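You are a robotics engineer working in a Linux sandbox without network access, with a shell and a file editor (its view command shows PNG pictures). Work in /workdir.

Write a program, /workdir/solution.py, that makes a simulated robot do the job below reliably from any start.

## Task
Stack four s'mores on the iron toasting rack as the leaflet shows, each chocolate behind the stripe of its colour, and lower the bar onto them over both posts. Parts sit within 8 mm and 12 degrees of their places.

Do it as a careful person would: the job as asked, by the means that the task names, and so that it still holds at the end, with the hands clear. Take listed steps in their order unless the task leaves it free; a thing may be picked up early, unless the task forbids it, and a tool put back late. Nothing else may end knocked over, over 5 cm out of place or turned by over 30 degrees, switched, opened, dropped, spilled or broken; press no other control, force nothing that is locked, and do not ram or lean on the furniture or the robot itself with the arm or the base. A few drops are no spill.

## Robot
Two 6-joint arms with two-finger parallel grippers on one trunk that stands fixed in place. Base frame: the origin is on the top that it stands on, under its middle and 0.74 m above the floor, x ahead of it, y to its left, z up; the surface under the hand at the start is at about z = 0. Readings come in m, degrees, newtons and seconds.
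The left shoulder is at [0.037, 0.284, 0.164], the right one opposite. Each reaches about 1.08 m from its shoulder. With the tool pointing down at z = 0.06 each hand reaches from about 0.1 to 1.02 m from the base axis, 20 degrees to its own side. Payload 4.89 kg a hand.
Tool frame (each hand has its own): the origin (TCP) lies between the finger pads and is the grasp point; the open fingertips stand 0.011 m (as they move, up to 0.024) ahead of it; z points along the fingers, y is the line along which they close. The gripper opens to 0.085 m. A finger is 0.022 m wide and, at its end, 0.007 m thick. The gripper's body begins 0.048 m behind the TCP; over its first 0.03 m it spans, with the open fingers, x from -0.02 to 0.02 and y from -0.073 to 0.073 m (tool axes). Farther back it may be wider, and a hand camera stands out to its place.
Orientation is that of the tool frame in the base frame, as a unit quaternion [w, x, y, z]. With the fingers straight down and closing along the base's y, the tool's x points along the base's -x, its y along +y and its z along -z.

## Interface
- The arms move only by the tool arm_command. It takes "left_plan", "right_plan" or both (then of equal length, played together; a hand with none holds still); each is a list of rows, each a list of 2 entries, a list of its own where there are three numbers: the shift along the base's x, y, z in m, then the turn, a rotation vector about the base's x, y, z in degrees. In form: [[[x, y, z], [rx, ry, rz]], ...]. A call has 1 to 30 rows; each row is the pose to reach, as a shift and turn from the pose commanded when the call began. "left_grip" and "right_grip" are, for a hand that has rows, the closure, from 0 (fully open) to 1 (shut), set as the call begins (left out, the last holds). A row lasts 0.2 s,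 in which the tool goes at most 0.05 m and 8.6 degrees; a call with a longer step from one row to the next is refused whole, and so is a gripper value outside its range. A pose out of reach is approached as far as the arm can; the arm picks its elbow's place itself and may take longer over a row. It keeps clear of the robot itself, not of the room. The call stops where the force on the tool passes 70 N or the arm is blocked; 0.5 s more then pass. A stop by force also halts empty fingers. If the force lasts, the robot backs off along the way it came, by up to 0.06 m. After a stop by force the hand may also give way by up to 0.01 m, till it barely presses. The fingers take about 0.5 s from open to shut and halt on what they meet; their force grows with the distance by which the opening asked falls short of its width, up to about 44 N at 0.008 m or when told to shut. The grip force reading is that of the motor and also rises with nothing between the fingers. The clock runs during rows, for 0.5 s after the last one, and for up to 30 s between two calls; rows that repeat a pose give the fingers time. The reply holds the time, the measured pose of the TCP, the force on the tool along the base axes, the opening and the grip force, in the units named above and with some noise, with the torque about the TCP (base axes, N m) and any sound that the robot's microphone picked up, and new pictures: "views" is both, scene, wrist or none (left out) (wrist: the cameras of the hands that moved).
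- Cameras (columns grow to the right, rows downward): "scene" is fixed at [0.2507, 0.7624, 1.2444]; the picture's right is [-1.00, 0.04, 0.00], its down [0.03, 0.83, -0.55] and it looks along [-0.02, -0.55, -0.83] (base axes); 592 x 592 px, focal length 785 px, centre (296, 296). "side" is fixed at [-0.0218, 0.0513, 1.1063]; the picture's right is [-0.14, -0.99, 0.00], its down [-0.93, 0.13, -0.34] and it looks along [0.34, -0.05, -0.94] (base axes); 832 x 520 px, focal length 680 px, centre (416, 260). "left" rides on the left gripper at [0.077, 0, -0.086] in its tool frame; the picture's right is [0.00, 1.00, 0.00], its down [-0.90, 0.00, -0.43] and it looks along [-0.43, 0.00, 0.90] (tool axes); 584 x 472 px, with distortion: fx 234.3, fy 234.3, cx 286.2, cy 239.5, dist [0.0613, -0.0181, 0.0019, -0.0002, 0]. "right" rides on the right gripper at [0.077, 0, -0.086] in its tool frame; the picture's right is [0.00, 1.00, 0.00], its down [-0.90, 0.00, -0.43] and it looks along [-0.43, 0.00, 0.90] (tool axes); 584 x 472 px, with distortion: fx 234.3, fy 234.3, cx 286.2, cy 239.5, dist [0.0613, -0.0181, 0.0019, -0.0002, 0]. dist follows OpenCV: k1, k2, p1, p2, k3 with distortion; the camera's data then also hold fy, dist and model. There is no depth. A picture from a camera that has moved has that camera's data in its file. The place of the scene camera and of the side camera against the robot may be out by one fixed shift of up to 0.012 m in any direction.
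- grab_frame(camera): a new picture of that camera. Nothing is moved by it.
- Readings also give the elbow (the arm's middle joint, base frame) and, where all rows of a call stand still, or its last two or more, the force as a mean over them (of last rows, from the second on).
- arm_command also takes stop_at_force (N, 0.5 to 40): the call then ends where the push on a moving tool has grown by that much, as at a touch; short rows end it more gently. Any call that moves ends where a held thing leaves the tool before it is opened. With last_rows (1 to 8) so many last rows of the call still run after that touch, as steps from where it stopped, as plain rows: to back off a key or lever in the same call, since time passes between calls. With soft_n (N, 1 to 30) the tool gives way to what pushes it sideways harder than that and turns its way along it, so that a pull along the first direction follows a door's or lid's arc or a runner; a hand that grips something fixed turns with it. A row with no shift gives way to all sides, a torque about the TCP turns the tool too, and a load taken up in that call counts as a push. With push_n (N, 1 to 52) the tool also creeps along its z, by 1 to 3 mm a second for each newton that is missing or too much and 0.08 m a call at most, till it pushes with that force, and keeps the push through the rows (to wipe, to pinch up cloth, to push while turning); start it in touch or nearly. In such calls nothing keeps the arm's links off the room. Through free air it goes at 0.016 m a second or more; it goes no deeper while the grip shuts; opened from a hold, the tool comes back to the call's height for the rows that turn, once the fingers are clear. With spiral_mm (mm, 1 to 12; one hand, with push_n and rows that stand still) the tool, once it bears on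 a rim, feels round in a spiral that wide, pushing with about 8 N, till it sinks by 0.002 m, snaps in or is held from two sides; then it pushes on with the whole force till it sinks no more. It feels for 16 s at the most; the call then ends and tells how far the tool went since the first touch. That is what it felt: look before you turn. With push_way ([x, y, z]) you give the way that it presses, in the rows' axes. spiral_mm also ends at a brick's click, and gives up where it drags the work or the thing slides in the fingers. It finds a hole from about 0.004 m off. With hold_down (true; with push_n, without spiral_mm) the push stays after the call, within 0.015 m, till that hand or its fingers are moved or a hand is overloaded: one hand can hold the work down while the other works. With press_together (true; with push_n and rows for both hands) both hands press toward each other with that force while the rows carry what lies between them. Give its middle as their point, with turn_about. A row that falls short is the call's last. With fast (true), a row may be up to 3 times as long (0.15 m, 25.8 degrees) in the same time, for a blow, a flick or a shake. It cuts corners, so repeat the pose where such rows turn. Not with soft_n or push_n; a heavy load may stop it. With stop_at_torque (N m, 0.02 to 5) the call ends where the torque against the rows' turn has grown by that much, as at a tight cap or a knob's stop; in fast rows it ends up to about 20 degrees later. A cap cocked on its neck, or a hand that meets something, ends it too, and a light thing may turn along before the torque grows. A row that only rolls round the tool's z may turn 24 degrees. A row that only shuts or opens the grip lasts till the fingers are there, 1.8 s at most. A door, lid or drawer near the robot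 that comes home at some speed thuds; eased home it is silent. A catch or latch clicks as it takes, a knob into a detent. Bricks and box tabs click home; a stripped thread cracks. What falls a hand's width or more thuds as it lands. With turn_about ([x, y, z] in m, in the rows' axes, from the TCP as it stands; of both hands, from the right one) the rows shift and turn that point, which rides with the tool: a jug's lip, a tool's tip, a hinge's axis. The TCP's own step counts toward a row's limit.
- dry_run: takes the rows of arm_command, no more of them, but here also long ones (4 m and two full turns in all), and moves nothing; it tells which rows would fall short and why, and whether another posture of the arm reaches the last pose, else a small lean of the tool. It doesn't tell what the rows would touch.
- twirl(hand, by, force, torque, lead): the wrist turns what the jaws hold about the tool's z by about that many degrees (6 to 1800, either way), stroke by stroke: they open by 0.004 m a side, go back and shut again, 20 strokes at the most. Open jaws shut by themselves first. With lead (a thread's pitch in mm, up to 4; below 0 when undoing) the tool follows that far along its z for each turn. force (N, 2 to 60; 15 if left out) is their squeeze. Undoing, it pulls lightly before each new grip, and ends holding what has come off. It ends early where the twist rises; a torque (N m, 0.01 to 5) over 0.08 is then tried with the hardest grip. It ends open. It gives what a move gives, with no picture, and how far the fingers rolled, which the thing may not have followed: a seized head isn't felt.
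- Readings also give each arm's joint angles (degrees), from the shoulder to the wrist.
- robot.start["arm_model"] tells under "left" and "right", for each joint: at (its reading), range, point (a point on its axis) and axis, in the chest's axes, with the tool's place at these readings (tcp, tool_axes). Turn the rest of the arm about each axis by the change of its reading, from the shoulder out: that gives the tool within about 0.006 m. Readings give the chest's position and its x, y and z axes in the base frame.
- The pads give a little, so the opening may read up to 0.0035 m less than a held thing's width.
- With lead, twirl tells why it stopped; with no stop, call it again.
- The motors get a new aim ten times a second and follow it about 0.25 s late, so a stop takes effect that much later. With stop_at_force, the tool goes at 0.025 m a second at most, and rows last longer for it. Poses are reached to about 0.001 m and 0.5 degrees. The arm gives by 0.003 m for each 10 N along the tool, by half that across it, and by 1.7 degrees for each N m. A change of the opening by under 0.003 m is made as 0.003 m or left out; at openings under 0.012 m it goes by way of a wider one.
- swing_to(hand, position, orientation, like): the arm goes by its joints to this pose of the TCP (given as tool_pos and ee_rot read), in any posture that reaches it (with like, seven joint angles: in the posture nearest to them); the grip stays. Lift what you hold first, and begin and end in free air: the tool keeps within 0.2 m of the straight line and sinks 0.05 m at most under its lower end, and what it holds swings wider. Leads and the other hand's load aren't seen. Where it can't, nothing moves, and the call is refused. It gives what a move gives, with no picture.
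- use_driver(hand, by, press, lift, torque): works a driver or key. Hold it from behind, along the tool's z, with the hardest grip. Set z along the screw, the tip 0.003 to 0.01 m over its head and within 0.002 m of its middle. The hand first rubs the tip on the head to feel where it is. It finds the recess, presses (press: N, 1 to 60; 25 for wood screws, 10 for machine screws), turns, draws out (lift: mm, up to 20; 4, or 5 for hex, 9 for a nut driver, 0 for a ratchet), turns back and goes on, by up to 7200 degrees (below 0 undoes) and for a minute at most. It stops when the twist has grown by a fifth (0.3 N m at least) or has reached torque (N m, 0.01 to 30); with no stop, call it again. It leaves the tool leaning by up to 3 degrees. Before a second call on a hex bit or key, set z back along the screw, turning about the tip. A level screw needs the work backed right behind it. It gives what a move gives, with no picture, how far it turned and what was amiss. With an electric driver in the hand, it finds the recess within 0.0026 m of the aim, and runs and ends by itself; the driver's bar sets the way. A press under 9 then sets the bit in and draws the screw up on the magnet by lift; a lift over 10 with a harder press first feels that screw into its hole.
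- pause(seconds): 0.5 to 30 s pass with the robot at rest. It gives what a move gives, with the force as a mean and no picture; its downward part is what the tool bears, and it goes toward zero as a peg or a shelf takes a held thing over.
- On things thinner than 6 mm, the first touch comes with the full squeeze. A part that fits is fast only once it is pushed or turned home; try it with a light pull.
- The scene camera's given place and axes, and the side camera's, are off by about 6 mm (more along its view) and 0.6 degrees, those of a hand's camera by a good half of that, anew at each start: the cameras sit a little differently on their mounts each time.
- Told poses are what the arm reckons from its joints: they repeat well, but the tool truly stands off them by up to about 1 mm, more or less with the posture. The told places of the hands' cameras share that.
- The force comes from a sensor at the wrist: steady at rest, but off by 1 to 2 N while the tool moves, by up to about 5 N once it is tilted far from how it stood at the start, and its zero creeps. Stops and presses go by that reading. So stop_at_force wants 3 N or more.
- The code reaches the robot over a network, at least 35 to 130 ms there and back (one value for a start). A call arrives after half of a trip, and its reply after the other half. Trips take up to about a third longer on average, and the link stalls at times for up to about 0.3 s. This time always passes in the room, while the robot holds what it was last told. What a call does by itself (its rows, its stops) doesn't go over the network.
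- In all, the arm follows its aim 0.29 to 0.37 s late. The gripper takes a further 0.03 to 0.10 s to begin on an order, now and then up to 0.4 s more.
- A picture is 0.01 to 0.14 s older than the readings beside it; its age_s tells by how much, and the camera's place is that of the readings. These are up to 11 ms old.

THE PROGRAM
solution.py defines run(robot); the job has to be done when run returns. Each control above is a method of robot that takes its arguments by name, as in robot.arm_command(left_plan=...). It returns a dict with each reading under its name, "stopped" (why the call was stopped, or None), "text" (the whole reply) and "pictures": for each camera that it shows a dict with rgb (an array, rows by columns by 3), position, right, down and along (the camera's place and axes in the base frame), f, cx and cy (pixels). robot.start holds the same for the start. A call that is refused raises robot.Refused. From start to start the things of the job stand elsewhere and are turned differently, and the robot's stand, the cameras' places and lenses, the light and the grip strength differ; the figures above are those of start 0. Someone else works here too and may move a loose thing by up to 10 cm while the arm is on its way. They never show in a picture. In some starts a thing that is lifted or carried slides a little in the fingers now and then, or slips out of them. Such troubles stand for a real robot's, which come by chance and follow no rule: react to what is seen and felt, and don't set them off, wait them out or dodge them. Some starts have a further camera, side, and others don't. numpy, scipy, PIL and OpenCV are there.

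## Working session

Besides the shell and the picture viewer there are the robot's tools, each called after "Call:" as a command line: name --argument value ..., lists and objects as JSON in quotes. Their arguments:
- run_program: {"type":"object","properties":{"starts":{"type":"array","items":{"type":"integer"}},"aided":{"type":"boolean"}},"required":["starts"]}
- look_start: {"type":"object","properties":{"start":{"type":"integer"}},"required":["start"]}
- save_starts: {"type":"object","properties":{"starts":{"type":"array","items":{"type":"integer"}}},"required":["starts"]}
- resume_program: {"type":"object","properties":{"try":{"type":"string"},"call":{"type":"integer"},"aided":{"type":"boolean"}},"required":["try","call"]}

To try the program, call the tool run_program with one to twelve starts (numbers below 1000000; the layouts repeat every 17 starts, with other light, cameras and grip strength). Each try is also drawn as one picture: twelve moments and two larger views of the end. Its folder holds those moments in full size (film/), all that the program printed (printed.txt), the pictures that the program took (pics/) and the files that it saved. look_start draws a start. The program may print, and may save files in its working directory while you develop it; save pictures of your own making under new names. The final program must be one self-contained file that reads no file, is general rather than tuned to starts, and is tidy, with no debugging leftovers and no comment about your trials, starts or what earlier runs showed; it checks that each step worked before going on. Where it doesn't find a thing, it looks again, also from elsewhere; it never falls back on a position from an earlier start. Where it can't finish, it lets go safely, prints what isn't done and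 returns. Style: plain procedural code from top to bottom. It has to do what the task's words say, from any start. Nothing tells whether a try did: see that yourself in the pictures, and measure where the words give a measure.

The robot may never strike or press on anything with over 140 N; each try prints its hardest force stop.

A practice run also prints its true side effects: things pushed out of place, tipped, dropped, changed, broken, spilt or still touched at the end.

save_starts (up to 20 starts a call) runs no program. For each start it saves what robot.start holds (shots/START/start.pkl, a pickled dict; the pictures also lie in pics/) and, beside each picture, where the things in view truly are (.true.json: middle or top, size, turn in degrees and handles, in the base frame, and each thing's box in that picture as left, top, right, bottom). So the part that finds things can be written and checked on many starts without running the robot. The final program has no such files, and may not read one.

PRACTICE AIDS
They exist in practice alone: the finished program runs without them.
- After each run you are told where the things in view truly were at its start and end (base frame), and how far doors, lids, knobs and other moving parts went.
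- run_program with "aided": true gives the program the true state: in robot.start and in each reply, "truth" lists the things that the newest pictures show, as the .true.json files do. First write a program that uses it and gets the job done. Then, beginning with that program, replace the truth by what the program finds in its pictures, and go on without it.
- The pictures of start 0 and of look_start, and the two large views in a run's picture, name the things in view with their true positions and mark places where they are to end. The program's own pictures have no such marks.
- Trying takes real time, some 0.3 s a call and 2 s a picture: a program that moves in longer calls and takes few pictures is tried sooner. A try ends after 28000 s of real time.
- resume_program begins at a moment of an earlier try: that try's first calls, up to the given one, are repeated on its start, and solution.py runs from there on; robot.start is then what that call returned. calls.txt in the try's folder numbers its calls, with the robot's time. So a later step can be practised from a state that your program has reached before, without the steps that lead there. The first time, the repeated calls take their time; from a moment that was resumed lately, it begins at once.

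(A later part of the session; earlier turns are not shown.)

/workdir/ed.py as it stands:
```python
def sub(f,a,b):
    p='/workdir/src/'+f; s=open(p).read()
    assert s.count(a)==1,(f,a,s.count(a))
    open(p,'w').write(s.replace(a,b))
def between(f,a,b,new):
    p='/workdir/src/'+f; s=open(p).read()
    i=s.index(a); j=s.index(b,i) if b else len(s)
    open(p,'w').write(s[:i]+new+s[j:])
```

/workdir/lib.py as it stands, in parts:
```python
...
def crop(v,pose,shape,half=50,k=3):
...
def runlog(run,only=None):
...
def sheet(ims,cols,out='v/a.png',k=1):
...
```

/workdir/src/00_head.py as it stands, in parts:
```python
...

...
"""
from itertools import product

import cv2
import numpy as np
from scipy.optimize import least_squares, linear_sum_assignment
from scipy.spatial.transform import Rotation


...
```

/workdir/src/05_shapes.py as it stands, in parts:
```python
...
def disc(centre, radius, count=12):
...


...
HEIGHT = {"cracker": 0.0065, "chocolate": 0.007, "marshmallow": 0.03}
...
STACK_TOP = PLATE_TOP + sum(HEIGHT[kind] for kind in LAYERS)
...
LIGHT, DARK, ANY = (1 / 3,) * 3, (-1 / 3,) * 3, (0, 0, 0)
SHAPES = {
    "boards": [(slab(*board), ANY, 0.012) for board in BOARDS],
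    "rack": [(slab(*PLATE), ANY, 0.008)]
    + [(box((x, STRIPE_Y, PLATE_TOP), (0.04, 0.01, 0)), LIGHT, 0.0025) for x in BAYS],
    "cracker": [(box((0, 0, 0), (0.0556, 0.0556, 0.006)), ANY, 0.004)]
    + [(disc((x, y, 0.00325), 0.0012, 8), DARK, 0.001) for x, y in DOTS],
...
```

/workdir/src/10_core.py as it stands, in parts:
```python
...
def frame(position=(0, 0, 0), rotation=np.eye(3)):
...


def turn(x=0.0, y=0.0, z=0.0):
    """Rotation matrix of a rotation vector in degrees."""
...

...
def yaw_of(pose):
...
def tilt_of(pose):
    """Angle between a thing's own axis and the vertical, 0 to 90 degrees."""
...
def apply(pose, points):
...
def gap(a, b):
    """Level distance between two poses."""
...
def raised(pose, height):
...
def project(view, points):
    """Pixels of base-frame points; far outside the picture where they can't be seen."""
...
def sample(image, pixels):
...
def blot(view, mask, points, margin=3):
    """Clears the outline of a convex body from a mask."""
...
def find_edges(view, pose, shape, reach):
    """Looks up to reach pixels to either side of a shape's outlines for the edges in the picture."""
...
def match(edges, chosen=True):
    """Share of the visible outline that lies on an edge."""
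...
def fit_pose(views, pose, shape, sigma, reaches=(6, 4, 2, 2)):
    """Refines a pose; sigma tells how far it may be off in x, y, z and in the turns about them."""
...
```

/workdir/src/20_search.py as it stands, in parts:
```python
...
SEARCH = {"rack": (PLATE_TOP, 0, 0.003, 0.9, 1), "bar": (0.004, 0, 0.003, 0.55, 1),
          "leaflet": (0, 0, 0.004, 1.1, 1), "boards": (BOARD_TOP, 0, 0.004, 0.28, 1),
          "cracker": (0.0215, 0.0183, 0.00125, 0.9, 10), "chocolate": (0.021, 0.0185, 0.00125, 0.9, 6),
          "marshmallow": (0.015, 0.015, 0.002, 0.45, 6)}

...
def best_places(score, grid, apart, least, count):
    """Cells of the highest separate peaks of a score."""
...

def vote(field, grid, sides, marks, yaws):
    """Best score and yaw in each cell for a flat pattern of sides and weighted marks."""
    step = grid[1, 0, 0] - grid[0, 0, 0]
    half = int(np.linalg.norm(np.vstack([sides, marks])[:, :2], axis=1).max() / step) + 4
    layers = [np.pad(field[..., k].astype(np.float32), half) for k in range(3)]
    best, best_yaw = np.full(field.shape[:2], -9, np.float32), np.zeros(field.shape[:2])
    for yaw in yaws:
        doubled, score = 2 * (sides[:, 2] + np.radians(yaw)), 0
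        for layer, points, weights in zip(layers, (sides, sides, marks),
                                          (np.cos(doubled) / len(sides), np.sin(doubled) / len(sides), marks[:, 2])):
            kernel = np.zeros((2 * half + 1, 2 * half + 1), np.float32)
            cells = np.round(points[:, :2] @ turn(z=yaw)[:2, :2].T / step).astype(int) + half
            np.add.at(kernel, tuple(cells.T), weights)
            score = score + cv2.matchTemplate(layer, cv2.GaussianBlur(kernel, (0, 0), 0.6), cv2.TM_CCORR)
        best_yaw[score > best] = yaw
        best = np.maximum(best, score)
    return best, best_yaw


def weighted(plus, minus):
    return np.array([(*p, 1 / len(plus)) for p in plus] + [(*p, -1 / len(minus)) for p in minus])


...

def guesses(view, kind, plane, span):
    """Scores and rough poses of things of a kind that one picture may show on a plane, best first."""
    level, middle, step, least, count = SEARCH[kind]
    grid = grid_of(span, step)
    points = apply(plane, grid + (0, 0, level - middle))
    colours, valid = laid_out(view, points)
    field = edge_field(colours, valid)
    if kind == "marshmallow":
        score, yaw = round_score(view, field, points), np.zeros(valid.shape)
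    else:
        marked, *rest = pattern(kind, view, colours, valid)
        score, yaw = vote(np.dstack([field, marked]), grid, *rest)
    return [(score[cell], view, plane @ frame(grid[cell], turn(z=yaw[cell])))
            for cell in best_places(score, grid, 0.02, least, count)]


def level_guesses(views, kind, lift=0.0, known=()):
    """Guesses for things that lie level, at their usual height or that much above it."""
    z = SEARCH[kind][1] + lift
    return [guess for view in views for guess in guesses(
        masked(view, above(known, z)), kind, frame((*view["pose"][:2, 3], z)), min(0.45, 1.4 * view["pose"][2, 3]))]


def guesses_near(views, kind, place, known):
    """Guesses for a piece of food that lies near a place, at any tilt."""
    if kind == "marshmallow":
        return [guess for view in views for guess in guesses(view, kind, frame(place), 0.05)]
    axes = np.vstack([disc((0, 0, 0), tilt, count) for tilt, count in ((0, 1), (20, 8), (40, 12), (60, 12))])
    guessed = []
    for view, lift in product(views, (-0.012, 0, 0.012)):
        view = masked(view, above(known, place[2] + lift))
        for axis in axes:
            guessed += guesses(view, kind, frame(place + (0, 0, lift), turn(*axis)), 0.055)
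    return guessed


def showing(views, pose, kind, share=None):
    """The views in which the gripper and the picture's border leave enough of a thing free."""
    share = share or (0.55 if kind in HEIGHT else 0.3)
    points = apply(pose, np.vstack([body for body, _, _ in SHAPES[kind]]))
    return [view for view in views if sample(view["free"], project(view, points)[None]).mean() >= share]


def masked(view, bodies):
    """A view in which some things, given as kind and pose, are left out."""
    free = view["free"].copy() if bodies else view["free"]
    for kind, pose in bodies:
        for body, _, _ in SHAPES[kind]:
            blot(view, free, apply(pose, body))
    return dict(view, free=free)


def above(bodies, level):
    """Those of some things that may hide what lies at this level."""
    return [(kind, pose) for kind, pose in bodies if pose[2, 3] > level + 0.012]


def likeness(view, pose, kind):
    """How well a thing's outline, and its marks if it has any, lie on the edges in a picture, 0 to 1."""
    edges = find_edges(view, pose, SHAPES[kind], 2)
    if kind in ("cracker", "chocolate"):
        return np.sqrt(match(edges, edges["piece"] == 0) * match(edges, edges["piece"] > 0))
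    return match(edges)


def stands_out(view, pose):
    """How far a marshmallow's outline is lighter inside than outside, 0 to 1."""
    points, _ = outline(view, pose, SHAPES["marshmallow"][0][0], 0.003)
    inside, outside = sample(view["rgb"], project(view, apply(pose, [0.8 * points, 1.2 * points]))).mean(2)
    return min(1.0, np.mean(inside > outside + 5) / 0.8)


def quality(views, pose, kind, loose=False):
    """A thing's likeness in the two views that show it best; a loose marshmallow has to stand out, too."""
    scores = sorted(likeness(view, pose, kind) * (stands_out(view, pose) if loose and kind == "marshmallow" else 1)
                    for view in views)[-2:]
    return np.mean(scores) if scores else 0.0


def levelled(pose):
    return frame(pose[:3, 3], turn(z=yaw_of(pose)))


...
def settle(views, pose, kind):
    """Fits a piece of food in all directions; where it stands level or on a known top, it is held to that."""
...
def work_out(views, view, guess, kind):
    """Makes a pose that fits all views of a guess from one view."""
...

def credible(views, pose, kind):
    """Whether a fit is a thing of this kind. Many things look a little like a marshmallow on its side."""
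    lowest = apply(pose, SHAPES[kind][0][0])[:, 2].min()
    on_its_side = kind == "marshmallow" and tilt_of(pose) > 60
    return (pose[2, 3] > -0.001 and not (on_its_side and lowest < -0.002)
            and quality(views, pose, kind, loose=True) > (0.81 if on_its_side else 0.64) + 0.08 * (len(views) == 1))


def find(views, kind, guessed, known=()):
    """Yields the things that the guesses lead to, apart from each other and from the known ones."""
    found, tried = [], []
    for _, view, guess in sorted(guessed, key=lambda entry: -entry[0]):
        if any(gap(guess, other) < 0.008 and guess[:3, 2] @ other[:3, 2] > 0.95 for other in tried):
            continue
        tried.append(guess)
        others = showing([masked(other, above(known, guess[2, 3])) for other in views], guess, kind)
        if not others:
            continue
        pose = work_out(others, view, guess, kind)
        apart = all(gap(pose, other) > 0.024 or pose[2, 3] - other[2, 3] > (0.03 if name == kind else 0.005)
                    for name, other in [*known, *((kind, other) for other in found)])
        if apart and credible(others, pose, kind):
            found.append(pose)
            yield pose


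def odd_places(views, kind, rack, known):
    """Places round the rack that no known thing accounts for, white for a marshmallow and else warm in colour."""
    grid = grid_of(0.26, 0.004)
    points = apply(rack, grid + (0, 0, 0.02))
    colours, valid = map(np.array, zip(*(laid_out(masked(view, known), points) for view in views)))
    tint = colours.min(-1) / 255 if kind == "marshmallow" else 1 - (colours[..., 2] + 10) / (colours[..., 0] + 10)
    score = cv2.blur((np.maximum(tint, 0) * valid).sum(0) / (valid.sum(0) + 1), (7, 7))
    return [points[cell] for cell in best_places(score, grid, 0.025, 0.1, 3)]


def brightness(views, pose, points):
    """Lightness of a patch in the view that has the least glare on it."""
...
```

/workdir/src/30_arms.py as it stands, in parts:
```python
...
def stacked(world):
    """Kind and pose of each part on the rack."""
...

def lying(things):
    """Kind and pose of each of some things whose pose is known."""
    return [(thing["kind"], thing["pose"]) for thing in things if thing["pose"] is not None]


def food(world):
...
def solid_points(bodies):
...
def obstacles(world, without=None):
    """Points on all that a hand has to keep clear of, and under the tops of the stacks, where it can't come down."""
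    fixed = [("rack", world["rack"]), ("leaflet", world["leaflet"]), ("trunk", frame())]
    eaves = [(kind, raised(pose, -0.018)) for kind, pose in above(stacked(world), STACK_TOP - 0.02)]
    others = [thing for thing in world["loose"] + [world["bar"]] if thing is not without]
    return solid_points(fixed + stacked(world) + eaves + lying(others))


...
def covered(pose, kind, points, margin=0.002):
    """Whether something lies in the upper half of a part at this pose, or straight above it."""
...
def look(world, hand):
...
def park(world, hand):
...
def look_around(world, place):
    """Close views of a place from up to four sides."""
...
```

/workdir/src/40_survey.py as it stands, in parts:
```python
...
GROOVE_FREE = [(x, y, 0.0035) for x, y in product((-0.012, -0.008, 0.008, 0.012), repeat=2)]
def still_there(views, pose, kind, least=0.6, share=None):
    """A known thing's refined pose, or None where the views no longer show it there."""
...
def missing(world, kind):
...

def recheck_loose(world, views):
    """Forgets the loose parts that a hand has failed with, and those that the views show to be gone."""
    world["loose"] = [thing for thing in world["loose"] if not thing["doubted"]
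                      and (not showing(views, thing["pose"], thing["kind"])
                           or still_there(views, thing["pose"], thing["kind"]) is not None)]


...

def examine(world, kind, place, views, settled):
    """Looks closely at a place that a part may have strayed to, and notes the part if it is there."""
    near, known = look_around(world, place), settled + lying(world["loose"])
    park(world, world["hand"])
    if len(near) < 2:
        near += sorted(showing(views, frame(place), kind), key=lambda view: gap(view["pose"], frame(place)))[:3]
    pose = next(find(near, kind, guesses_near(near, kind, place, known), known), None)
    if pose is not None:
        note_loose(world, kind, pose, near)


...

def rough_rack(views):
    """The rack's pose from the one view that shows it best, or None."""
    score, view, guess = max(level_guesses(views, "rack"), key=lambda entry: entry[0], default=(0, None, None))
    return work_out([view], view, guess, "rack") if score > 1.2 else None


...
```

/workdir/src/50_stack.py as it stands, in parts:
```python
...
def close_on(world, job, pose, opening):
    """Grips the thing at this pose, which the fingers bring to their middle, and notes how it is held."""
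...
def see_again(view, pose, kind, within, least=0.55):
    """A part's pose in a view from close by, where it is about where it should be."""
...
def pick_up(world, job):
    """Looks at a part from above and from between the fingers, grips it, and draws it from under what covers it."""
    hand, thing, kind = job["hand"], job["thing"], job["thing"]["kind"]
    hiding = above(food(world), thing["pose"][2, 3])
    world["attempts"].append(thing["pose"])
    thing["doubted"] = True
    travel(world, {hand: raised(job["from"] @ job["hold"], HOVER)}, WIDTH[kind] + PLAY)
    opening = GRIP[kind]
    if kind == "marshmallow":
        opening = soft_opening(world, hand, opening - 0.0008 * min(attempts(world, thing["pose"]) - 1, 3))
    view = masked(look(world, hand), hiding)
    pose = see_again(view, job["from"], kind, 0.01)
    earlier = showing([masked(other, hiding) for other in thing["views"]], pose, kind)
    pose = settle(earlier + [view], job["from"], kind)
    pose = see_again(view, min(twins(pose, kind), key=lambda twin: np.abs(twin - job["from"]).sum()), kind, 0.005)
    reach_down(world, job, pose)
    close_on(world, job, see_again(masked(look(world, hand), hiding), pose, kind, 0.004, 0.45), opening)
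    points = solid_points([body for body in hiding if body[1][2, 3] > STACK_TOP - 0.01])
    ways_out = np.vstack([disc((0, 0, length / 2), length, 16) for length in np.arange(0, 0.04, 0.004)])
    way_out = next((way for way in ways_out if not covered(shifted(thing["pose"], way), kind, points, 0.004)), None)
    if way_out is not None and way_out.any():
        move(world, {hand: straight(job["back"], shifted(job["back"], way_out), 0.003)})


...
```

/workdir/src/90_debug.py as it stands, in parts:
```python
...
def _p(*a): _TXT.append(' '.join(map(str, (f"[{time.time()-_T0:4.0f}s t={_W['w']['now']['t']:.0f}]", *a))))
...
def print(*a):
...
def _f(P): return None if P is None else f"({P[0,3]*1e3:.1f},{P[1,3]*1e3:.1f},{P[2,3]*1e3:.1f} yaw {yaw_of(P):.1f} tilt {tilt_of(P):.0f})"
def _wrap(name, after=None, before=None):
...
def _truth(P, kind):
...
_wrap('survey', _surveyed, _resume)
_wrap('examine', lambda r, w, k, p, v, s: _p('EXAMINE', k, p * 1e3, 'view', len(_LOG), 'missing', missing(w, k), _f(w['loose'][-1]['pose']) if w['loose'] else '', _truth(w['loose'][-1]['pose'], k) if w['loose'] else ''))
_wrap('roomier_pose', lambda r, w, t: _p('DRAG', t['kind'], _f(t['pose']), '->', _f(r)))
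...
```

```bash
cd /workdir && cat > /tmp/a.py <<'EOF'
from ed import *
between('20_search.py','def level_guesses','def showing','''def level_guesses(views, kind, lift=0.0, known=()):
    """Guesses for things that lie level, at their usual height or that much above it."""
    planes = [frame((*view["pose"][:2, 3], SEARCH[kind][1] + lift)) for view in views]
    return [guess for view, plane in zip(views, planes) for guess in guesses(
        uncovered(view, known, plane, kind), kind, plane, min(0.45, 1.4 * view["pose"][2, 3]))]


def guesses_near(views, kind, place, known):
    """Guesses for a piece of food that lies near a place, at any tilt."""
    if kind == "marshmallow":
        return [guess for view in views for guess in guesses(view, kind, frame(place), 0.05)]
    axes = [axis for tilt, count in ((0, 1), (20, 8), (40, 12), (60, 16), (78, 20))
            for axis in disc((0, 0, 0), tilt, count)]
    planes = [frame(place, turn(*axis)) @ frame((0, 0, lift)) for axis, lift in product(axes, (-0.012, 0, 0.012))]
    return [guess for view, plane in product(views, planes) if facing(view, plane)
            for guess in guesses(uncovered(view, known, plane, kind), kind, plane, 0.055)]


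def facing(view, pose):
    """Whether a view has more than a glancing look at the upper face of a flat part."""
    sight = view["pose"][:3, 3] - pose[:3, 3]
    return sight @ pose[:3, 2] > 0.3 * np.linalg.norm(sight)


''')
between('20_search.py','def masked','def stands_out','''def masked(view, bodies):
    """A view in which some things, given as kind and pose, are left out."""
    free = view["free"].copy() if bodies else view["free"]
    for kind, pose in bodies:
        for body, inside, _ in SHAPES[kind]:
            if inside != DARK:
                blot(view, free, apply(pose, body))
    return dict(view, free=free)


def uncovered(view, bodies, pose, kind):
    """A view without those of some things that may hide a part, as they lie between it and the camera."""
    sight = view["pose"][:3, 3] - pose[:3, 3]
    ahead = sight / np.linalg.norm(sight) if kind == "marshmallow" else pose[:3, 2] * np.sign(pose[:3, 2] @ sight)
    return masked(view, [(name, other) for name, other in bodies if (other - pose)[:3, 3] @ ahead > 0.012])


def clear_views(views, bodies, pose, kind, share=None):
    """The views that show a part in spite of some other things, with those left out."""
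    return showing([uncovered(view, bodies, pose, kind) for view in showing(views, pose, kind, share)], pose, kind, share)


def likeness(view, pose, kind):
    """How well a thing's outline, and its marks if they can be seen, lie on the edges in a picture, 0 to 1."""
    edges = find_edges(view, pose, SHAPES[kind], 2)
    if kind not in ("cracker", "chocolate"):
        return match(edges)
    rim = match(edges, edges["piece"] == 0)
    return np.sqrt(rim * match(edges, edges["piece"] > 0)) if facing(view, pose) else rim


''')
between('20_search.py','def quality','def levelled','''def quality(views, pose, kind, new=False):
    """A thing's likeness in the two views that show it best. A new find has to stand out or show its face, too."""
    proof = stands_out if kind == "marshmallow" else facing
    scores = sorted(likeness(view, pose, kind) * (proof(view, pose) if new else 1) for view in views)[-2:]
    return np.mean(scores) if scores else 0.0


''')
between('20_search.py','def credible','def odd_places','''def credible(views, pose, kind, doubt):
    """Whether a fit is a thing of this kind. Many things look a little like a marshmallow on its side."""
    lowest = apply(pose, SHAPES[kind][0][0])[:, 2].min()
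    on_its_side = kind == "marshmallow" and tilt_of(pose) > 60
    least = (0.81 if on_its_side else 0.64) + 0.08 * (len(views) == 1) - doubt
    return pose[2, 3] > -0.001 and not (on_its_side and lowest < -0.002) and quality(views, pose, kind, True) > least


def apart(pose, kind, bodies):
    """Whether a find lies beside or upon some things, and so is none of them."""
    return all(gap(pose, other) > 0.024 or pose[2, 3] - other[2, 3] > (0.02 if name == kind == "marshmallow" else 0.005)
               for name, other in bodies)


def find(views, kind, guessed, known=(), doubt=0.0):
    """Yields the things that the guesses lead to, apart from each other and from the known ones."""
    found, tried = [], []
    for _, view, guess in sorted(guessed, key=lambda entry: -entry[0]):
        if any(gap(guess, other) < 0.008 and guess[:3, 2] @ other[:3, 2] > 0.95 for other in tried):
            continue
        tried.append(guess)
        others = clear_views(views, known, guess, kind)
        if not others:
            continue
        pose = work_out(others, view, guess, kind)
        if apart(pose, kind, [*known, *found]) and credible(others, pose, kind, doubt):
            found.append((kind, pose))
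            yield pose


''')
between('40_survey.py','def recheck_loose','def examine','''def is_gone(views, pose, kind, hiding):
    """Whether the views show the place of a part without it."""
    views = clear_views(views, hiding, pose, kind, 0.4)
    return bool(views) and still_there(views, pose, kind, 0.5 if kind == "marshmallow" else 0.42, 0.4) is None


def recheck_loose(world, views):
    """Forgets the loose parts that a hand has failed with, and those that are gone."""
    world["loose"] = [thing for thing in world["loose"]
                      if not thing["doubted"] and not is_gone(views, thing["pose"], thing["kind"], food(world))]


def top_is_gone(world, views, stack):
    """Whether the top of a stack is not seen, though no loose part lies on it."""
    kind, pose = stack[-1]["kind"], world["rack"] @ stack[-1]["seat"]
    return (not covered(raised(pose, HEIGHT[kind] / 2 + 0.003), kind, solid_points(lying(world["loose"])), -0.004)
            and is_gone(views, pose, kind, food(world) + lying([world["bar"]])))


def note_loose(world, kind, pose, views):
    if world["surveys"] == 1:
        world["spots"].append((kind, pose))
    shade = brightness(clear_views(views, food(world), pose, kind), pose, GROOVE_FREE)
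    world["loose"].append({"kind": kind, "pose": pose, "views": showing(views, pose, kind), "shade": shade,
                           "doubted": False})


''')
sub('50_stack.py','''    hiding = above(food(world), thing["pose"][2, 3])
''','''    others = food(world)
''')
sub('50_stack.py','''    view = masked(look(world, hand), hiding)
''','''    view = uncovered(look(world, hand), others, job["from"], kind)
''')
sub('50_stack.py','''    earlier = showing([masked(other, hiding) for other in thing["views"]], pose, kind)
    pose = settle(earlier + [view], job["from"], kind)
''','''    pose = settle(clear_views(thing["views"], others, pose, kind) + [view], job["from"], kind)
''')
sub('50_stack.py','''    close_on(world, job, see_again(masked(look(world, hand), hiding), pose, kind, 0.004, 0.45), opening)
    points = solid_points([body for body in hiding if body[1][2, 3] > STACK_TOP - 0.01])
''','''    view = uncovered(look(world, hand), others, pose, kind)
    close_on(world, job, see_again(view, pose, kind, 0.004, 0.45), opening)
    points = solid_points(tops(world))
''')
sub('30_arms.py','''    eaves = [(kind, raised(pose, -0.018)) for kind, pose in above(stacked(world), STACK_TOP - 0.02)]
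''','''    eaves = [(kind, raised(pose, -0.018)) for kind, pose in tops(world)]
''')
sub('30_arms.py','''def lying(things):''','''def tops(world):
    """Kind and pose of the crackers that top the finished stacks."""
    return [(kind, pose) for kind, pose in stacked(world) if pose[2, 3] > STACK_TOP - 0.008]


def lying(things):''')
EOF
python3 - < /tmp/a.py; grep -n "above(" src/*.py; cat > /tmp/t.py <<'EOF'
from lib import *
import sys
def test(run,ids,place,kind,drop=0):
    V,w=runlog(run,lambda i,e: i in ids); near=[V[i] for i in ids]
    T=[t for v in near for t in v['truth'] or [] if kind[:5].replace('crack','graham') in t['name'] and np.linalg.norm(np.array(t['centre'][:2])-place[:2])<0.05]
    T={str(t['centre']):t for t in T}.values()
    # known: the stack parts that truth confirms
    alltruth=[t for v in near for t in v['truth'] or []]
    known=[(k,p) for k,p in stacked(w) if k!='cracker' or p[2,3]<0.02 or any(np.linalg.norm(p[:3,3]-t['centre'])<0.005 for t in alltruth)]
    if drop: known=[(k,p) for k,p in known if not (k=='marshmallow' and np.linalg.norm(p[:2,3]-place[:2])<0.05)]
    t=time.time(); G=guesses_near(near,kind,np.array(place),known); t1=time.time()
    p=next(find(near,kind,G,known),None)
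    print(run,ids,len(G),'%.1f %.1f s'%(t1-t,time.time()-t1), None if p is None else (p[:3,3]*1e3,tilt_of(p),quality(clear_views(near,known,p,kind),p,kind,True)),[(t['centre'],t['tilt']) for t in T])
test('022_start119',[322,323,324,325],(0.286,-0.012,0.02),'cracker')
test('022_start119',[343,344,345,346],(0.286,-0.012,0.02),'cracker')
test('022_start126',[259,260,261,262],(0.196,0.141,0.02),'cracker')
test('022_start126',[281,282,283,284],(0.2037,0.139,0.02),'cracker')
test('022_start126',[301,302,303,304],(0.2007,0.144,0.02),'cracker')
test('022_start133',[274,275],(0.1888,0.012,0.02),'cracker',1)
test('022_start133',[287,288,289,290],(0.2188,0.079,0.02),'cracker',1)
test('022_start124',[303,304,305],(0.156,-0.025,0.02),'cracker',1)
test('022_start124',[310,311,312],(0.172,0.0496,0.02),'cracker',1)
EOF
python3 - < /tmp/t.py
```

```text
022_start119 [322, 323, 324, 325] 5 36.2 1.6 s None [([0.271, -0.019, 0.031], 56), ([0.259, -0.047, 0.009], 0)]
022_start119 [343, 344, 345, 346] 4 39.5 1.5 s None [([0.271, -0.019, 0.031], 56), ([0.259, -0.047, 0.009], 0)]
022_start126 [259, 260, 261, 262] 7 43.1 0.7 s (array([186.1 , 141.12,  34.2 ]), np.float64(78.0128265021596), np.float64(0.9198257859664263)) [([0.187, 0.142, 0.034], 103)]
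022_start126 [281, 282, 283, 284] 3 45.7 1.5 s None [([0.187, 0.142, 0.034], 103)]
022_start126 [301, 302, 303, 304] 1 42.1 0.3 s None [([0.187, 0.142, 0.034], 103)]
022_start133 [274, 275] 27 18.8 5.9 s None [([0.231, 0.017, 0.022], 21), ([0.221, 0.036, 0.009], 0)]
022_start133 [287, 288, 289, 290] 17 41.2 6.6 s None [([0.221, 0.036, 0.009], 0), ([0.185, 0.108, 0.009], 180)]
022_start124 [303, 304, 305] 5 30.3 0.6 s (array([173.49,  18.85,  23.02]), np.float64(0.0), np.float64(0.8893270329807108)) [([0.14, -0.066, 0.009], 0), ([0.161, 0.01, 0.009], 0), ([0.173, 0.019, 0.023], 0)]
022_start124 [310, 311, 312] 16 30.4 0.5 s (array([173.3 ,  18.87,  22.2 ]), np.float64(0.0), np.float64(0.9088216065538797)) [([0.161, 0.01, 0.009], 0), ([0.182, 0.088, 0.009], 0), ([0.173, 0.019, 0.023], 0)]
```

```bash
cd /workdir && cat > /tmp/t2.py <<'EOF'
from lib import *
def test(run,ids,c,tilt,drop=0):
    kind='cracker'
    V,w=runlog(run,lambda i,e: i in ids); near=[V[i] for i in ids]
    alltruth=[t for v in near for t in v['truth'] or []]
    known=[(k,p) for k,p in stacked(w) if k!='cracker' or p[2,3]<0.02 or any(np.linalg.norm(p[:3,3]-t['centre'])<0.005 for t in alltruth)]
    if drop: known=[(k,p) for k,p in known if not (k=='marshmallow' and np.linalg.norm(p[:2,3]-c[:2])<0.05)]
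    C=[frame(c,turn(z=a)@turn(y=tilt)@turn(z=b)) for a in range(0,360,8) for b in (0,15,30,45,60,75)]
    C.sort(key=lambda p:-sum(match(find_edges(v,p,SHAPES[kind][:1],3)) for v in near))
    F=[fit_pose(near,p,SHAPES[kind],(0.001,0.001,0.001,5,5,5),(4,3,2)) for p in C[:5]]
    p=max(F,key=lambda p:sum(likeness(v,p,kind) for v in near))
    print(run,ids,p[:3,3]*1e3,tilt_of(p))
    ims=[]
    for v in near:
        u=uncovered(v,known,p,kind); e=find_edges(u,p,SHAPES[kind],2)
        s=v['pose'][:3,3]-p[:3,3]; 
        SEARCH[kind]=SEARCH[kind][:3]+(0.3,10)
        g=guesses(u,kind,p,0.055)
        print('  cos %.2f free %.2f rim %.2f dots %.2f'%(s@p[:3,2]/np.linalg.norm(s),sample(u['free'],project(u,apply(p,np.vstack([b for b,_,_ in SHAPES[kind]])))[None]).mean(),match(e,e['piece']==0),match(e,e['piece']>0)),[(round(float(a),2),round(np.linalg.norm((q-p)[:3,3])*1e3)) for a,_,q in g[:2]])
        u['rgb']=u['rgb']*(0.6+0.4*u['free'][...,None])
        ims.append(crop(u,p,SHAPES[kind],75,2))
    return ims+[ims[0]*0]*(4-len(ims))
ims=test('022_start119',[343,344,345,346],(0.271, -0.019, 0.031),56)
ims+=test('022_start126',[281,282,283,284],(0.187, 0.142, 0.034),77)
ims+=test('022_start126',[301,302,303,304],(0.187, 0.142, 0.034),77)
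ims+=test('022_start133',[271,272,274,275],(0.231, 0.017, 0.022),21,1)
sheet(ims,4)
EOF
python3 - < /tmp/t2.py
```

```text
022_start119 [343, 344, 345, 346] [270.94 -18.7   30.2 ] 55.47574468220971
  cos 0.59 free 0.00 rim 0.00 dots 0.00 []
  cos 0.82 free 0.65 rim 0.90 dots 0.84 [(0.85, 1), (0.71, 39)]
  cos 0.16 free 0.99 rim 0.89 dots 0.13 [(0.5, 0), (0.48, 53)]
  cos 0.18 free 0.99 rim 0.89 dots 0.14 [(0.42, 34), (0.41, 0)]
022_start126 [281, 282, 283, 284] [186.05 140.81  34.29] 77.841626721651
  cos 0.17 free 0.99 rim 0.86 dots 0.24 [(0.8, 0), (0.57, 54)]
  cos -0.06 free 1.00 rim 0.71 dots 0.43 [(0.64, 53), (0.47, 49)]
  cos 0.56 free 0.55 rim 0.95 dots 0.91 [(0.72, 0), (0.38, 52)]
  cos 0.59 free 0.82 rim 0.92 dots 0.93 [(1.07, 0)]
022_start126 [301, 302, 303, 304] [186.06 140.95  34.43] 77.92275577148725
  cos 0.15 free 0.99 rim 0.90 dots 0.27 [(0.61, 1), (0.54, 44)]
  cos -0.08 free 1.00 rim 0.84 dots 0.27 [(0.72, 51), (0.52, 15)]
  cos 0.54 free 0.55 rim 0.91 dots 0.92 [(0.76, 0)]
  cos 0.57 free 0.86 rim 0.92 dots 0.91 [(1.07, 0), (0.56, 37)]
022_start133 [271, 272, 274, 275] [230.78  16.7   22.21] 20.708745837097897
  cos 0.43 free 1.00 rim 0.66 dots 0.21 [(0.79, 29), (0.77, 2)]
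  cos 0.78 free 1.00 rim 0.54 dots 0.30 [(1.19, 22), (0.42, 54)]
  cos 0.53 free 1.00 rim 0.65 dots 0.27 [(0.9, 27), (0.71, 40)]
  cos 0.74 free 1.00 rim 0.60 dots 0.29 [(1.27, 23), (0.62, 51)]
```

View /workdir/v/a.png

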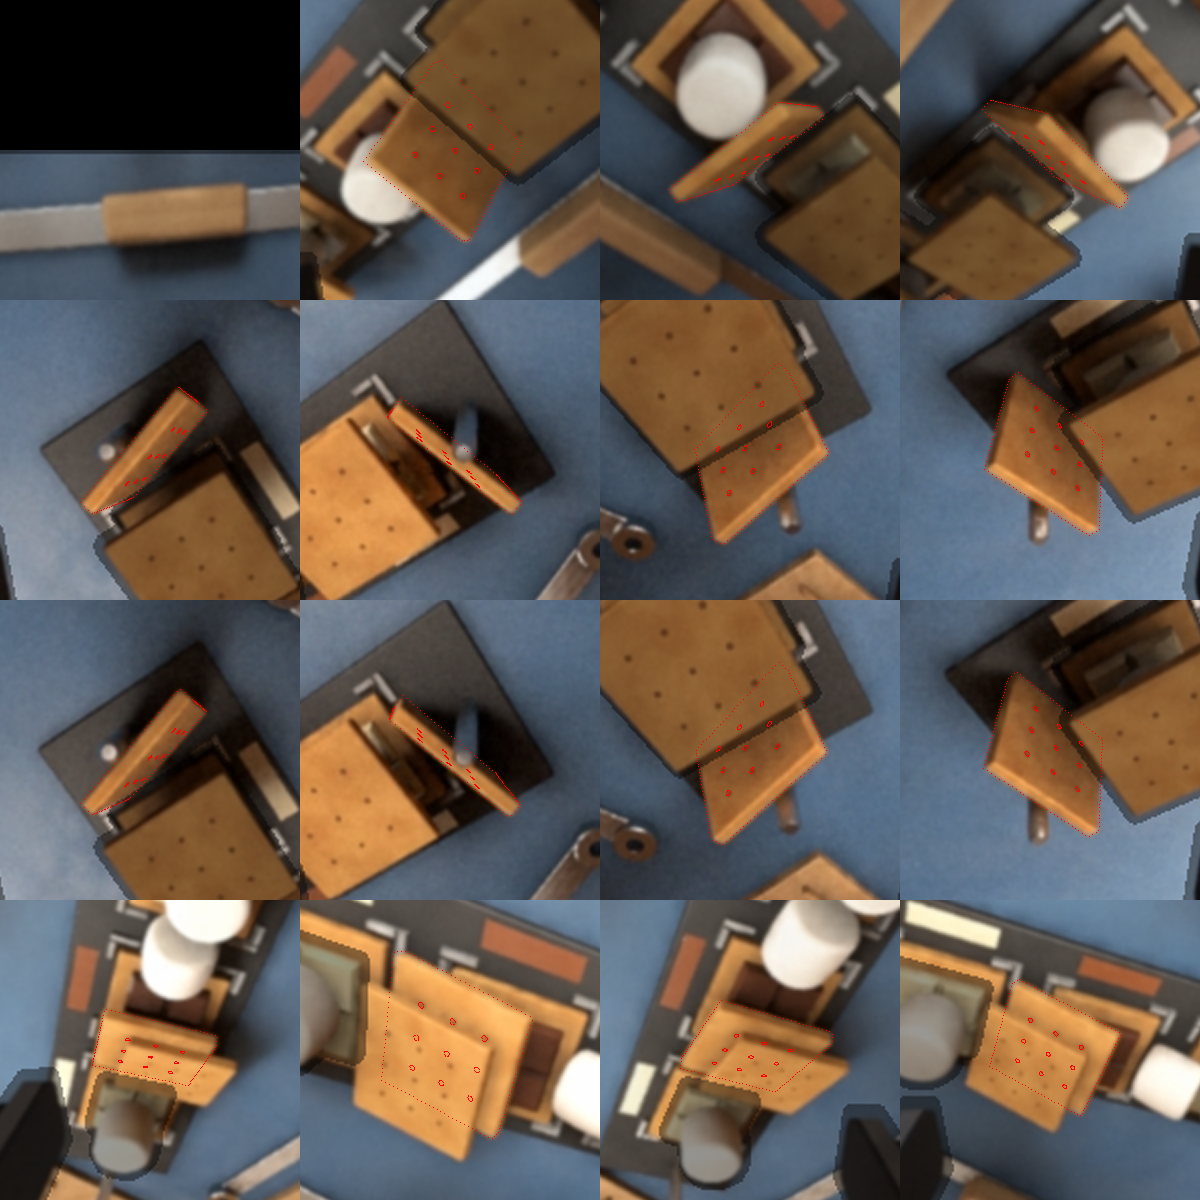

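```bash
cd /workdir && cat > /tmp/a.py <<'EOF'
from ed import *
between('20_search.py','def vote','def weighted','''def vote(field, step, sides, marks, yaws):
    """Best score and yaw in each cell for a flat pattern of sides and weighted marks."""
    half = int(np.linalg.norm(np.vstack([sides, marks])[:, :2], axis=1).max() / step) + 4
    size = [cv2.getOptimalDFTSize(max(count, half + 1) + half) for count in field.shape[:2]]
    spectra = fft.rfft2(np.moveaxis(field, 2, 0).astype(np.float32), size)
    spectra *= ndimage.fourier_gaussian(np.ones(spectra.shape[1:]), 0.6, size[1])
    best, best_yaw = np.full(field.shape[:2], -9, np.float32), np.zeros(field.shape[:2])
    for yaw in yaws:
        doubled, kernels = 2 * (sides[:, 2] + np.radians(yaw)), np.zeros((3, *size), np.float32)
        for kernel, points, weights in zip(kernels, (sides, sides, marks),
                                           (np.cos(doubled) / len(sides), np.sin(doubled) / len(sides), marks[:, 2])):
            np.add.at(kernel, tuple(np.round(-turn(z=yaw)[:2, :2] @ points[:, :2].T / step).astype(int)), weights)
        score = fft.irfft2((spectra * fft.rfft2(kernels)).sum(0), size)[:len(best), :len(best.T)]
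        best_yaw[score > best] = yaw
        best = np.maximum(best, score)
    return best, best_yaw


''')
sub('20_search.py','vote(np.dstack([field, marked]), grid, *rest)','vote(np.dstack([field, marked]), step, *rest)')
sub('00_head.py','from scipy.optimize','from scipy import fft, ndimage\nfrom scipy.optimize')
EOF
cp src/20_search.py /tmp/20_old.py; cp src/00_head.py /tmp/00_old.py
cat > /tmp/p.py <<'EOF'
from lib import *
import cProfile,pstats
ids=[343,344,345,346]
V,w=runlog('022_start119',lambda i,e: i in ids or i==3); near=[V[i] for i in ids]
known=stacked(w)
t=time.time(); G=level_guesses([V[3]],'cracker'); print(time.time()-t,[(round(float(s),3),p[:2,3]*1e3,round(yaw_of(p))) for s,_,p in G[:3]])
t=time.time(); G=level_guesses([V[3]],'rack'); print(time.time()-t,[(round(float(s),3),p[:2,3]*1e3,round(yaw_of(p))) for s,_,p in G[:3]])
pr=cProfile.Profile(); pr.enable()
G=guesses_near(near[1:2],'cracker',np.array((0.286,-0.012,0.02)),known)
pr.disable(); pstats.Stats(pr).sort_stats('cumtime').print_stats(9)
EOF
python3 - < /tmp/p.py | grep -v "^$" | cut -c1-150; python3 - < /tmp/a.py;  python3 - < /tmp/p.py | grep -v "^$"| cut -c1-150
```

```text
2.359647274017334 [(1.6, array([ 339.17, -267.47]), 6), (1.508, array([ 336.67, -372.47]), 0)]
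3.6040825843811035 []
         150934 function calls in 12.077 seconds
   Ordered by: cumulative time
   List reduced from 137 to 9 due to restriction <9>
   ncalls  tottime  percall  cumtime  percall filename:lineno(function)
        1    0.009    0.009   12.077   12.077 /workdir/src/20_search.py:146(guesses_near)
      114    0.033    0.000   11.541    0.101 /workdir/src/20_search.py:123(guesses)
      114    1.829    0.016   10.379    0.091 /workdir/src/20_search.py:54(vote)
     5130    6.227    0.001    6.227    0.001 {matchTemplate}
     5301    0.204    0.000    0.875    0.000 /workdir/src/10_core.py:9(turn)
     5301    0.621    0.000    0.621    0.000 {Rodrigues}
     5130    0.560    0.000    0.560    0.000 {GaussianBlur}
      114    0.014    0.000    0.495    0.004 /workdir/src/20_search.py:180(uncovered)
      114    0.011    0.000    0.480    0.004 /workdir/src/20_search.py:170(masked)
1.4366393089294434 [(1.599, array([ 339.17, -267.47]), 6), (1.504, array([ 336.67, -372.47]), 0)]
1.821451187133789 []
         294688 function calls in 5.121 seconds
   Ordered by: cumulative time
   List reduced from 160 to 9 due to restriction <9>
   ncalls  tottime  percall  cumtime  percall filename:lineno(function)
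        1    0.007    0.007    5.121    5.121 /workdir/src/20_search.py:145(guesses_near)
      114    0.029    0.000    4.758    0.042 /workdir/src/20_search.py:122(guesses)
      114    0.858    0.008    3.837    0.034 /workdir/src/20_search.py:54(vote)
     1824    1.018    0.001    1.018    0.001 {built-in method scipy.fft._pocketfft.pypocketfft.r2c}
```

```bash
cd /workdir && cat > /tmp/a.py <<'EOF'
from ed import *
sub('20_search.py','''def guesses(view, kind, plane, span):''','''def guesses(view, kind, plane, span, whole=1.0):''')
sub('20_search.py','''best_places(score, grid, 0.02, least, count)]''','''best_places(score, grid, 0.02, whole * least, count)]''')
sub('20_search.py','''    """Scores and rough poses of things of a kind that one picture may show on a plane, best first."""''','''    """Scores and rough poses of things of a kind that one picture may show on a plane, whole or in part."""''')
between('20_search.py','def guesses_near','def facing','''def guesses_near(views, kind, place, known):
    """The best guesses for a piece of food that lies near a place, at any tilt."""
    tilts = [(0, 1)] + [(20, 8), (40, 12), (60, 16), (78, 20)] * (kind != "marshmallow")
    planes = [frame(place, turn(*axis)) @ frame((0, 0, lift))
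              for tilt, count in tilts for axis in disc((0, 0, 0), tilt, count) for lift in (-0.012, 0, 0.012)]
    guessed = [guess for view, plane in product(views, planes) if facing(view, plane)
               for guess in guesses(uncovered(view, known, plane, kind), kind, plane, 0.06, 0.7)]
    return best_first([guess for guess in guessed if apart(guess[2], kind, known)])[:60]


def best_first(guessed):
    return sorted(guessed, key=lambda guess: -guess[0])


''')
between('20_search.py','def quality','def levelled','''def quality(views, pose, kind):
    """A thing's likeness in the two views that show it best."""
    return np.mean(sorted(likeness(view, pose, kind) for view in views)[-2:])


''')
between('20_search.py','def credible','def odd_places','''def credible(views, pose, kind):
    """Whether a fit is a thing of this kind. Many things look a little like a marshmallow on its side."""
    lowest = apply(pose, SHAPES[kind][0][0])[:, 2].min()
    on_its_side = kind == "marshmallow" and tilt_of(pose) > 60
    least = (0.81 if on_its_side else 0.64) + 0.08 * (len(views) == 1)
    if kind == "marshmallow":
        proof = np.mean(sorted(likeness(view, pose, kind) * stands_out(view, pose) for view in views)[-2:])
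    else:
        proof = max(likeness(view, pose, kind) * facing(view, pose) for view in views)
    return (pose[2, 3] > -0.001 and not (on_its_side and lowest < -0.002)
            and min(proof, quality(views, pose, kind)) > least)


def apart(pose, kind, bodies):
    """Whether a find lies beside or upon some things, and so is none of them."""
    return all(gap(pose, other) > 0.024 or pose[2, 3] - other[2, 3] > (0.02 if name == kind == "marshmallow" else 0.005)
               for name, other in bodies)


def find(views, kind, guessed, known=()):
    """Yields the things that the guesses lead to, apart from each other and from the known ones."""
    found, tried = [], []
    for _, view, guess in best_first(guessed):
        if any(gap(guess, other) < 0.008 and guess[:3, 2] @ other[:3, 2] > 0.95 for other in tried):
            continue
        tried.append(guess)
        others = clear_views(views, known, guess, kind)
        if not others:
            continue
        pose = work_out(others, view, guess, kind)
        if apart(pose, kind, [*known, *found]) and credible(others, pose, kind):
            found.append((kind, pose))
            yield pose


''')
sub('20_search.py','share = share or (0.55 if kind in HEIGHT else 0.3)','share = share or (0.5 if kind in HEIGHT else 0.3)')
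s=open('/tmp/t.py').read().replace(',p,kind,True))',',p,kind))'); open('/tmp/t.py','w').write(s)
EOF
python3 - < /tmp/a.py; python3 - < /tmp/t.py
```

```text
022_start119 [322, 323, 324, 325] 60 23.6 33.0 s None [([0.271, -0.019, 0.031], 56), ([0.259, -0.047, 0.009], 0)]
022_start119 [343, 344, 345, 346] 60 22.5 2.0 s (array([272.49, -23.08,  26.63]), np.float64(66.02789150571844), np.float64(0.7818926178284412)) [([0.271, -0.019, 0.031], 56), ([0.259, -0.047, 0.009], 0)]
022_start126 [259, 260, 261, 262] 60 24.3 0.7 s (array([186.1 , 141.12,  34.2 ]), np.float64(78.01282650215964), np.float64(0.9198257859664263)) [([0.187, 0.142, 0.034], 103)]
022_start126 [281, 282, 283, 284] 60 23.0 1.1 s (array([186.02, 140.75,  34.35]), np.float64(77.78313559962545), np.float64(0.9247673963233325)) [([0.187, 0.142, 0.034], 103)]
022_start126 [301, 302, 303, 304] 60 21.6 5.3 s (array([186.03, 140.9 ,  34.5 ]), np.float64(77.90681658983992), np.float64(0.9139756083763326)) [([0.187, 0.142, 0.034], 103)]
022_start133 [274, 275] 60 12.6 19.0 s None [([0.231, 0.017, 0.022], 21), ([0.221, 0.036, 0.009], 0)]
022_start133 [287, 288, 289, 290] 60 24.1 27.6 s None [([0.221, 0.036, 0.009], 0), ([0.185, 0.108, 0.009], 180)]
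022_start124 [303, 304, 305] 60 18.1 0.7 s (array([173.49,  18.85,  23.03]), np.float64(0.0), np.float64(0.8850460440451261)) [([0.14, -0.066, 0.009], 0), ([0.161, 0.01, 0.009], 0), ([0.173, 0.019, 0.023], 0)]
022_start124 [310, 311, 312] 60 16.0 0.5 s (array([173.3 ,  18.87,  22.2 ]), np.float64(0.0), np.float64(0.9086446979805611)) [([0.161, 0.01, 0.009], 0), ([0.182, 0.088, 0.009], 0), ([0.173, 0.019, 0.023], 0)]
```

```bash
cd /workdir && cat > /tmp/a.py <<'EOF'
from ed import *
between('20_search.py','def find(','def odd_places','''def find(views, kind, guessed, known=()):
    """Yields the poses that the guesses lead to, apart from the known things; their list may grow meanwhile."""
    tried = []
    for _, view, guess in best_first(guessed):
        if any(gap(guess, other) < 0.008 and guess[:3, 2] @ other[:3, 2] > 0.95 for other in tried):
            continue
        tried.append(guess)
        others = clear_views(views, known, guess, kind)
        if others:
            pose = work_out(others, view, guess, kind)
            if apart(pose, kind, known) and credible(others, pose, kind):
                yield pose


def best_find(views, kind, guessed, known):
    """The find that fits all views best, or None; one that fits well ends the search."""
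    best, best_pose = 0, None
    for pose in islice(find(views, kind, guessed, known), 6):
        score = np.mean([likeness(view, pose, kind) for view in clear_views(views, known, pose, kind, 0.3)])
        if score > best:
            best, best_pose = score, pose
        if best > 0.8:
            break
    return best_pose


''')
sub('00_head.py','import product','import islice, product')
between('40_survey.py','def examine','def rough_rack','''def examine(world, kind, guess, views, known):
    """Looks closely at where a part may have strayed to, and gives its pose and the views of it."""
    near = look_around(world, guess[:3, 3])
    park(world, world["hand"])
    if len(near) < 2:
        near += sorted(showing(views, guess, kind), key=lambda view: gap(view["pose"], guess))[:3]
    pose = best_find(near, kind, [(1, view, guess) for view in near[:1]], known)
    if pose is None or quality(near, pose, kind) < 0.85:
        pose = best_find(near, kind, guesses_near(near, kind, guess[:3, 3], known), known)
    return pose, near


def leads(world, views, kind, known):
    """Yields poses that a missing part may have: finds at three levels, then the best guesses, then odd places."""
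    guessed = []
    for lift in (0, -0.015, 0.025):
        level = level_guesses(views, kind, lift, known)
        guessed += level
        yield from find(views, kind, level, known)
    if world["surveys"] > 1:
        yield from [pose for _, _, pose in best_first(guessed) if apart(pose, kind, known)][:1]
        fixed = [(name, world[name]) for name in ("boards", "leaflet") if world[name] is not None]
        yield from odd_places(views, kind, world["rack"], known + fixed + lying([world["bar"]]))


def find_food(world, views, settled):
    """Adds the parts that are neither known nor settled on the rack to the loose ones."""
    known = settled + lying(world["loose"])
    for kind in [kind for kind in HEIGHT if missing(world, kind)]:
        for lead in leads(world, views, kind, known):
            pose, near = examine(world, kind, lead, views, known) if world["surveys"] > 1 else (lead, views)
            if pose is not None:
                note_loose(world, kind, pose, near)
                known.append((kind, pose))
            if not missing(world, kind):
                break
    shades = sorted(thing["shade"] for thing in world["loose"] if thing["kind"] == "chocolate")
    if len(shades) == 4:
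        world["white_above"] = np.sqrt(shades[1] * shades[2])


def account_for_food(world, views):
    """Finds every part. While one is missing, it may be what hides the chocolate or the cracker on a bay."""
    recheck_loose(world, views)
    while True:
        unseen = [stack for stack in world["stacks"] if stack and top_is_gone(world, views, stack)]
        settled = [(part["kind"], world["rack"] @ part["seat"]) for stack in world["stacks"] for part in stack
                   if not any(part is other[-1] for other in unseen)]
        find_food(world, views, settled)
        firm = 2 * any(missing(world, kind) for kind in HEIGHT)
        if not [stack.pop() for stack in unseen if len(stack) > firm and top_is_gone(world, views, stack)]:
            return


''')
sub('20_search.py','return [points[cell] for cell in best_places(score, grid, 0.025, 0.1, 3)]','return [frame(points[cell]) for cell in best_places(score, grid, 0.025, 0.1, 3)]')
sub('90_debug.py','''_wrap('examine', lambda r, w, k, p, v, s: _p('EXAMINE', k, p * 1e3, 'view', len(_LOG), 'missing', missing(w, k), _f(w['loose'][-1]['pose']) if w['loose'] else '', _truth(w['loose'][-1]['pose'], k) if w['loose'] else ''))''',
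'''_wrap('examine', lambda r, w, k, p, v, s: _p('EXAMINE', k, p[:3, 3] * 1e3, 'views', r[1][0]['id'] if r[1] else '', len(_LOG), _f(r[0]), '' if r[0] is None else _truth(r[0], k)))''')
s=open('/tmp/t.py').read().replace('next(find(near,kind,G,known),None)','best_find(near,kind,G,known)'); open('/tmp/t.py','w').write(s)
EOF
python3 - < /tmp/a.py; python3 - < /tmp/t.py; sed -n '/^def odd_places/,/^def brightness/p' src/20_search.py
```

```text
022_start119 [322, 323, 324, 325] 60 23.2 30.9 s None [([0.271, -0.019, 0.031], 56), ([0.259, -0.047, 0.009], 0)]
022_start119 [343, 344, 345, 346] 60 24.4 24.8 s (array([272.58, -23.05,  26.58]), np.float64(66.02093270755695), np.float64(0.784170205555764)) [([0.271, -0.019, 0.031], 56), ([0.259, -0.047, 0.009], 0)]
022_start126 [259, 260, 261, 262] 60 25.5 0.6 s (array([186.1 , 141.12,  34.2 ]), np.float64(78.01282650215964), np.float64(0.9198257859664263)) [([0.187, 0.142, 0.034], 103)]
022_start126 [281, 282, 283, 284] 60 23.1 1.3 s (array([186.02, 140.75,  34.35]), np.float64(77.78313559962545), np.float64(0.9247673963233325)) [([0.187, 0.142, 0.034], 103)]
022_start126 [301, 302, 303, 304] 60 25.1 5.4 s (array([186.03, 140.9 ,  34.5 ]), np.float64(77.90681658983992), np.float64(0.9139756083763326)) [([0.187, 0.142, 0.034], 103)]
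022_start133 [274, 275] 60 12.6 19.2 s None [([0.231, 0.017, 0.022], 21), ([0.221, 0.036, 0.009], 0)]
022_start133 [287, 288, 289, 290] 60 22.1 25.0 s None [([0.221, 0.036, 0.009], 0), ([0.185, 0.108, 0.009], 180)]
022_start124 [303, 304, 305] 60 17.3 0.5 s (array([173.49,  18.85,  23.03]), np.float64(0.0), np.float64(0.8850460440451261)) [([0.14, -0.066, 0.009], 0), ([0.161, 0.01, 0.009], 0), ([0.173, 0.019, 0.023], 0)]
022_start124 [310, 311, 312] 60 15.2 0.5 s (array([173.3 ,  18.87,  22.2 ]), np.float64(0.0), np.float64(0.9086446979805611)) [([0.161, 0.01, 0.009], 0), ([0.182, 0.088, 0.009], 0), ([0.173, 0.019, 0.023], 0)]
def odd_places(views, kind, rack, known):
    """Places round the rack that no known thing accounts for, white for a marshmallow and else warm in colour."""
    grid = grid_of(0.26, 0.004)
    points = apply(rack, grid + (0, 0, 0.02))
    colours, valid = map(np.array, zip(*(laid_out(masked(view, known), points) for view in views)))
    tint = colours.min(-1) / 255 if kind == "marshmallow" else 1 - (colours[..., 2] + 10) / (colours[..., 0] + 10)
    score = cv2.blur((np.maximum(tint, 0) * valid).sum(0) / (valid.sum(0) + 1), (7, 7))
    return [frame(points[cell]) for cell in best_places(score, grid, 0.025, 0.1, 3)]


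def brightness(views, pose, points):
```

```bash
cd /workdir && cat > /tmp/t3.py <<'EOF'
from lib import *
kind='cracker'
for ids in ([322,323,324,325],[343,344,345,346]):
    V,w=runlog('022_start119',lambda i,e: i in ids); near=[V[i] for i in ids]
    known=stacked(w); c=np.array((0.2709,-0.0187,0.0302))
    G=guesses_near(near,kind,np.array((0.286,-0.012,0.02)),known)
    print([round(float(g[0]),2) for g in G[::6]])
    for i,(s,v,g) in enumerate(G):
        if np.linalg.norm(g[:3,3]-c)<0.015:
            o=clear_views(near,known,g,kind); p=work_out(o,v,g,kind)
            print(i,'%.2f'%s,v['id'],(g[:3,3]-c)*1e3,round(tilt_of(g)),len(o),'->',(p[:3,3]-c)*1e3,round(tilt_of(p)),np.array([likeness(u,p,kind) for u in o]))
EOF
python3 - < /tmp/t3.py
```

```text
[0.93, 0.81, 0.79, 0.78, 0.77, 0.75, 0.73, 0.72, 0.72, 0.71]
7 0.81 323 [ 0.1  -0.17  1.71] 60 4 -> [ 1.05 -4.55 -3.05] 66 [0.7  0.61 0.84 0.81]
12 0.79 323 [ 2.6  -0.96 -3.77] 40 4 -> [-0.42  4.16  4.38] 42 [0.32 0.62 0.34 0.27]
26 0.76 323 [  5.1   -6.82 -10.79] 60 4 -> [ 1.07 -4.55 -3.06] 66 [0.7  0.61 0.84 0.81]
30 0.75 323 [ 4.67 -2.56 -7.85] 40 4 -> [ 4.47 -3.04 -7.52] 42 [0.32 0.59 0.21 0.37]
51 0.71 323 [  5.1  -3.3 -10.2] 20 4 -> [  5.52  -3.73 -10.93] 23 [0.33 0.56 0.2  0.25]
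[0.94, 0.83, 0.78, 0.76, 0.74, 0.72, 0.72, 0.7, 0.68, 0.68]
5 0.83 344 [0.1  0.45 0.63] 60 3 -> [ 1.59 -4.38 -3.57] 66 [0.65 0.84 0.73]
12 0.78 344 [  5.1   -6.82 -10.79] 60 3 -> [ 1.68 -4.35 -3.62] 66 [0.66 0.84 0.73]
15 0.76 344 [ 2.6  -0.96 -3.77] 40 3 -> [-0.75  4.3   4.29] 42 [0.68 0.36 0.25]
51 0.68 344 [ 4.67 -2.56 -7.85] 40 3 -> [ 5.06 -3.01 -8.25] 42 [0.63 0.25 0.38]
53 0.68 344 [ 6.31 -3.26 -9.9 ] 20 3 -> [ 4.93 -2.48 -9.27] 20 [0.58 0.24 0.31]
```

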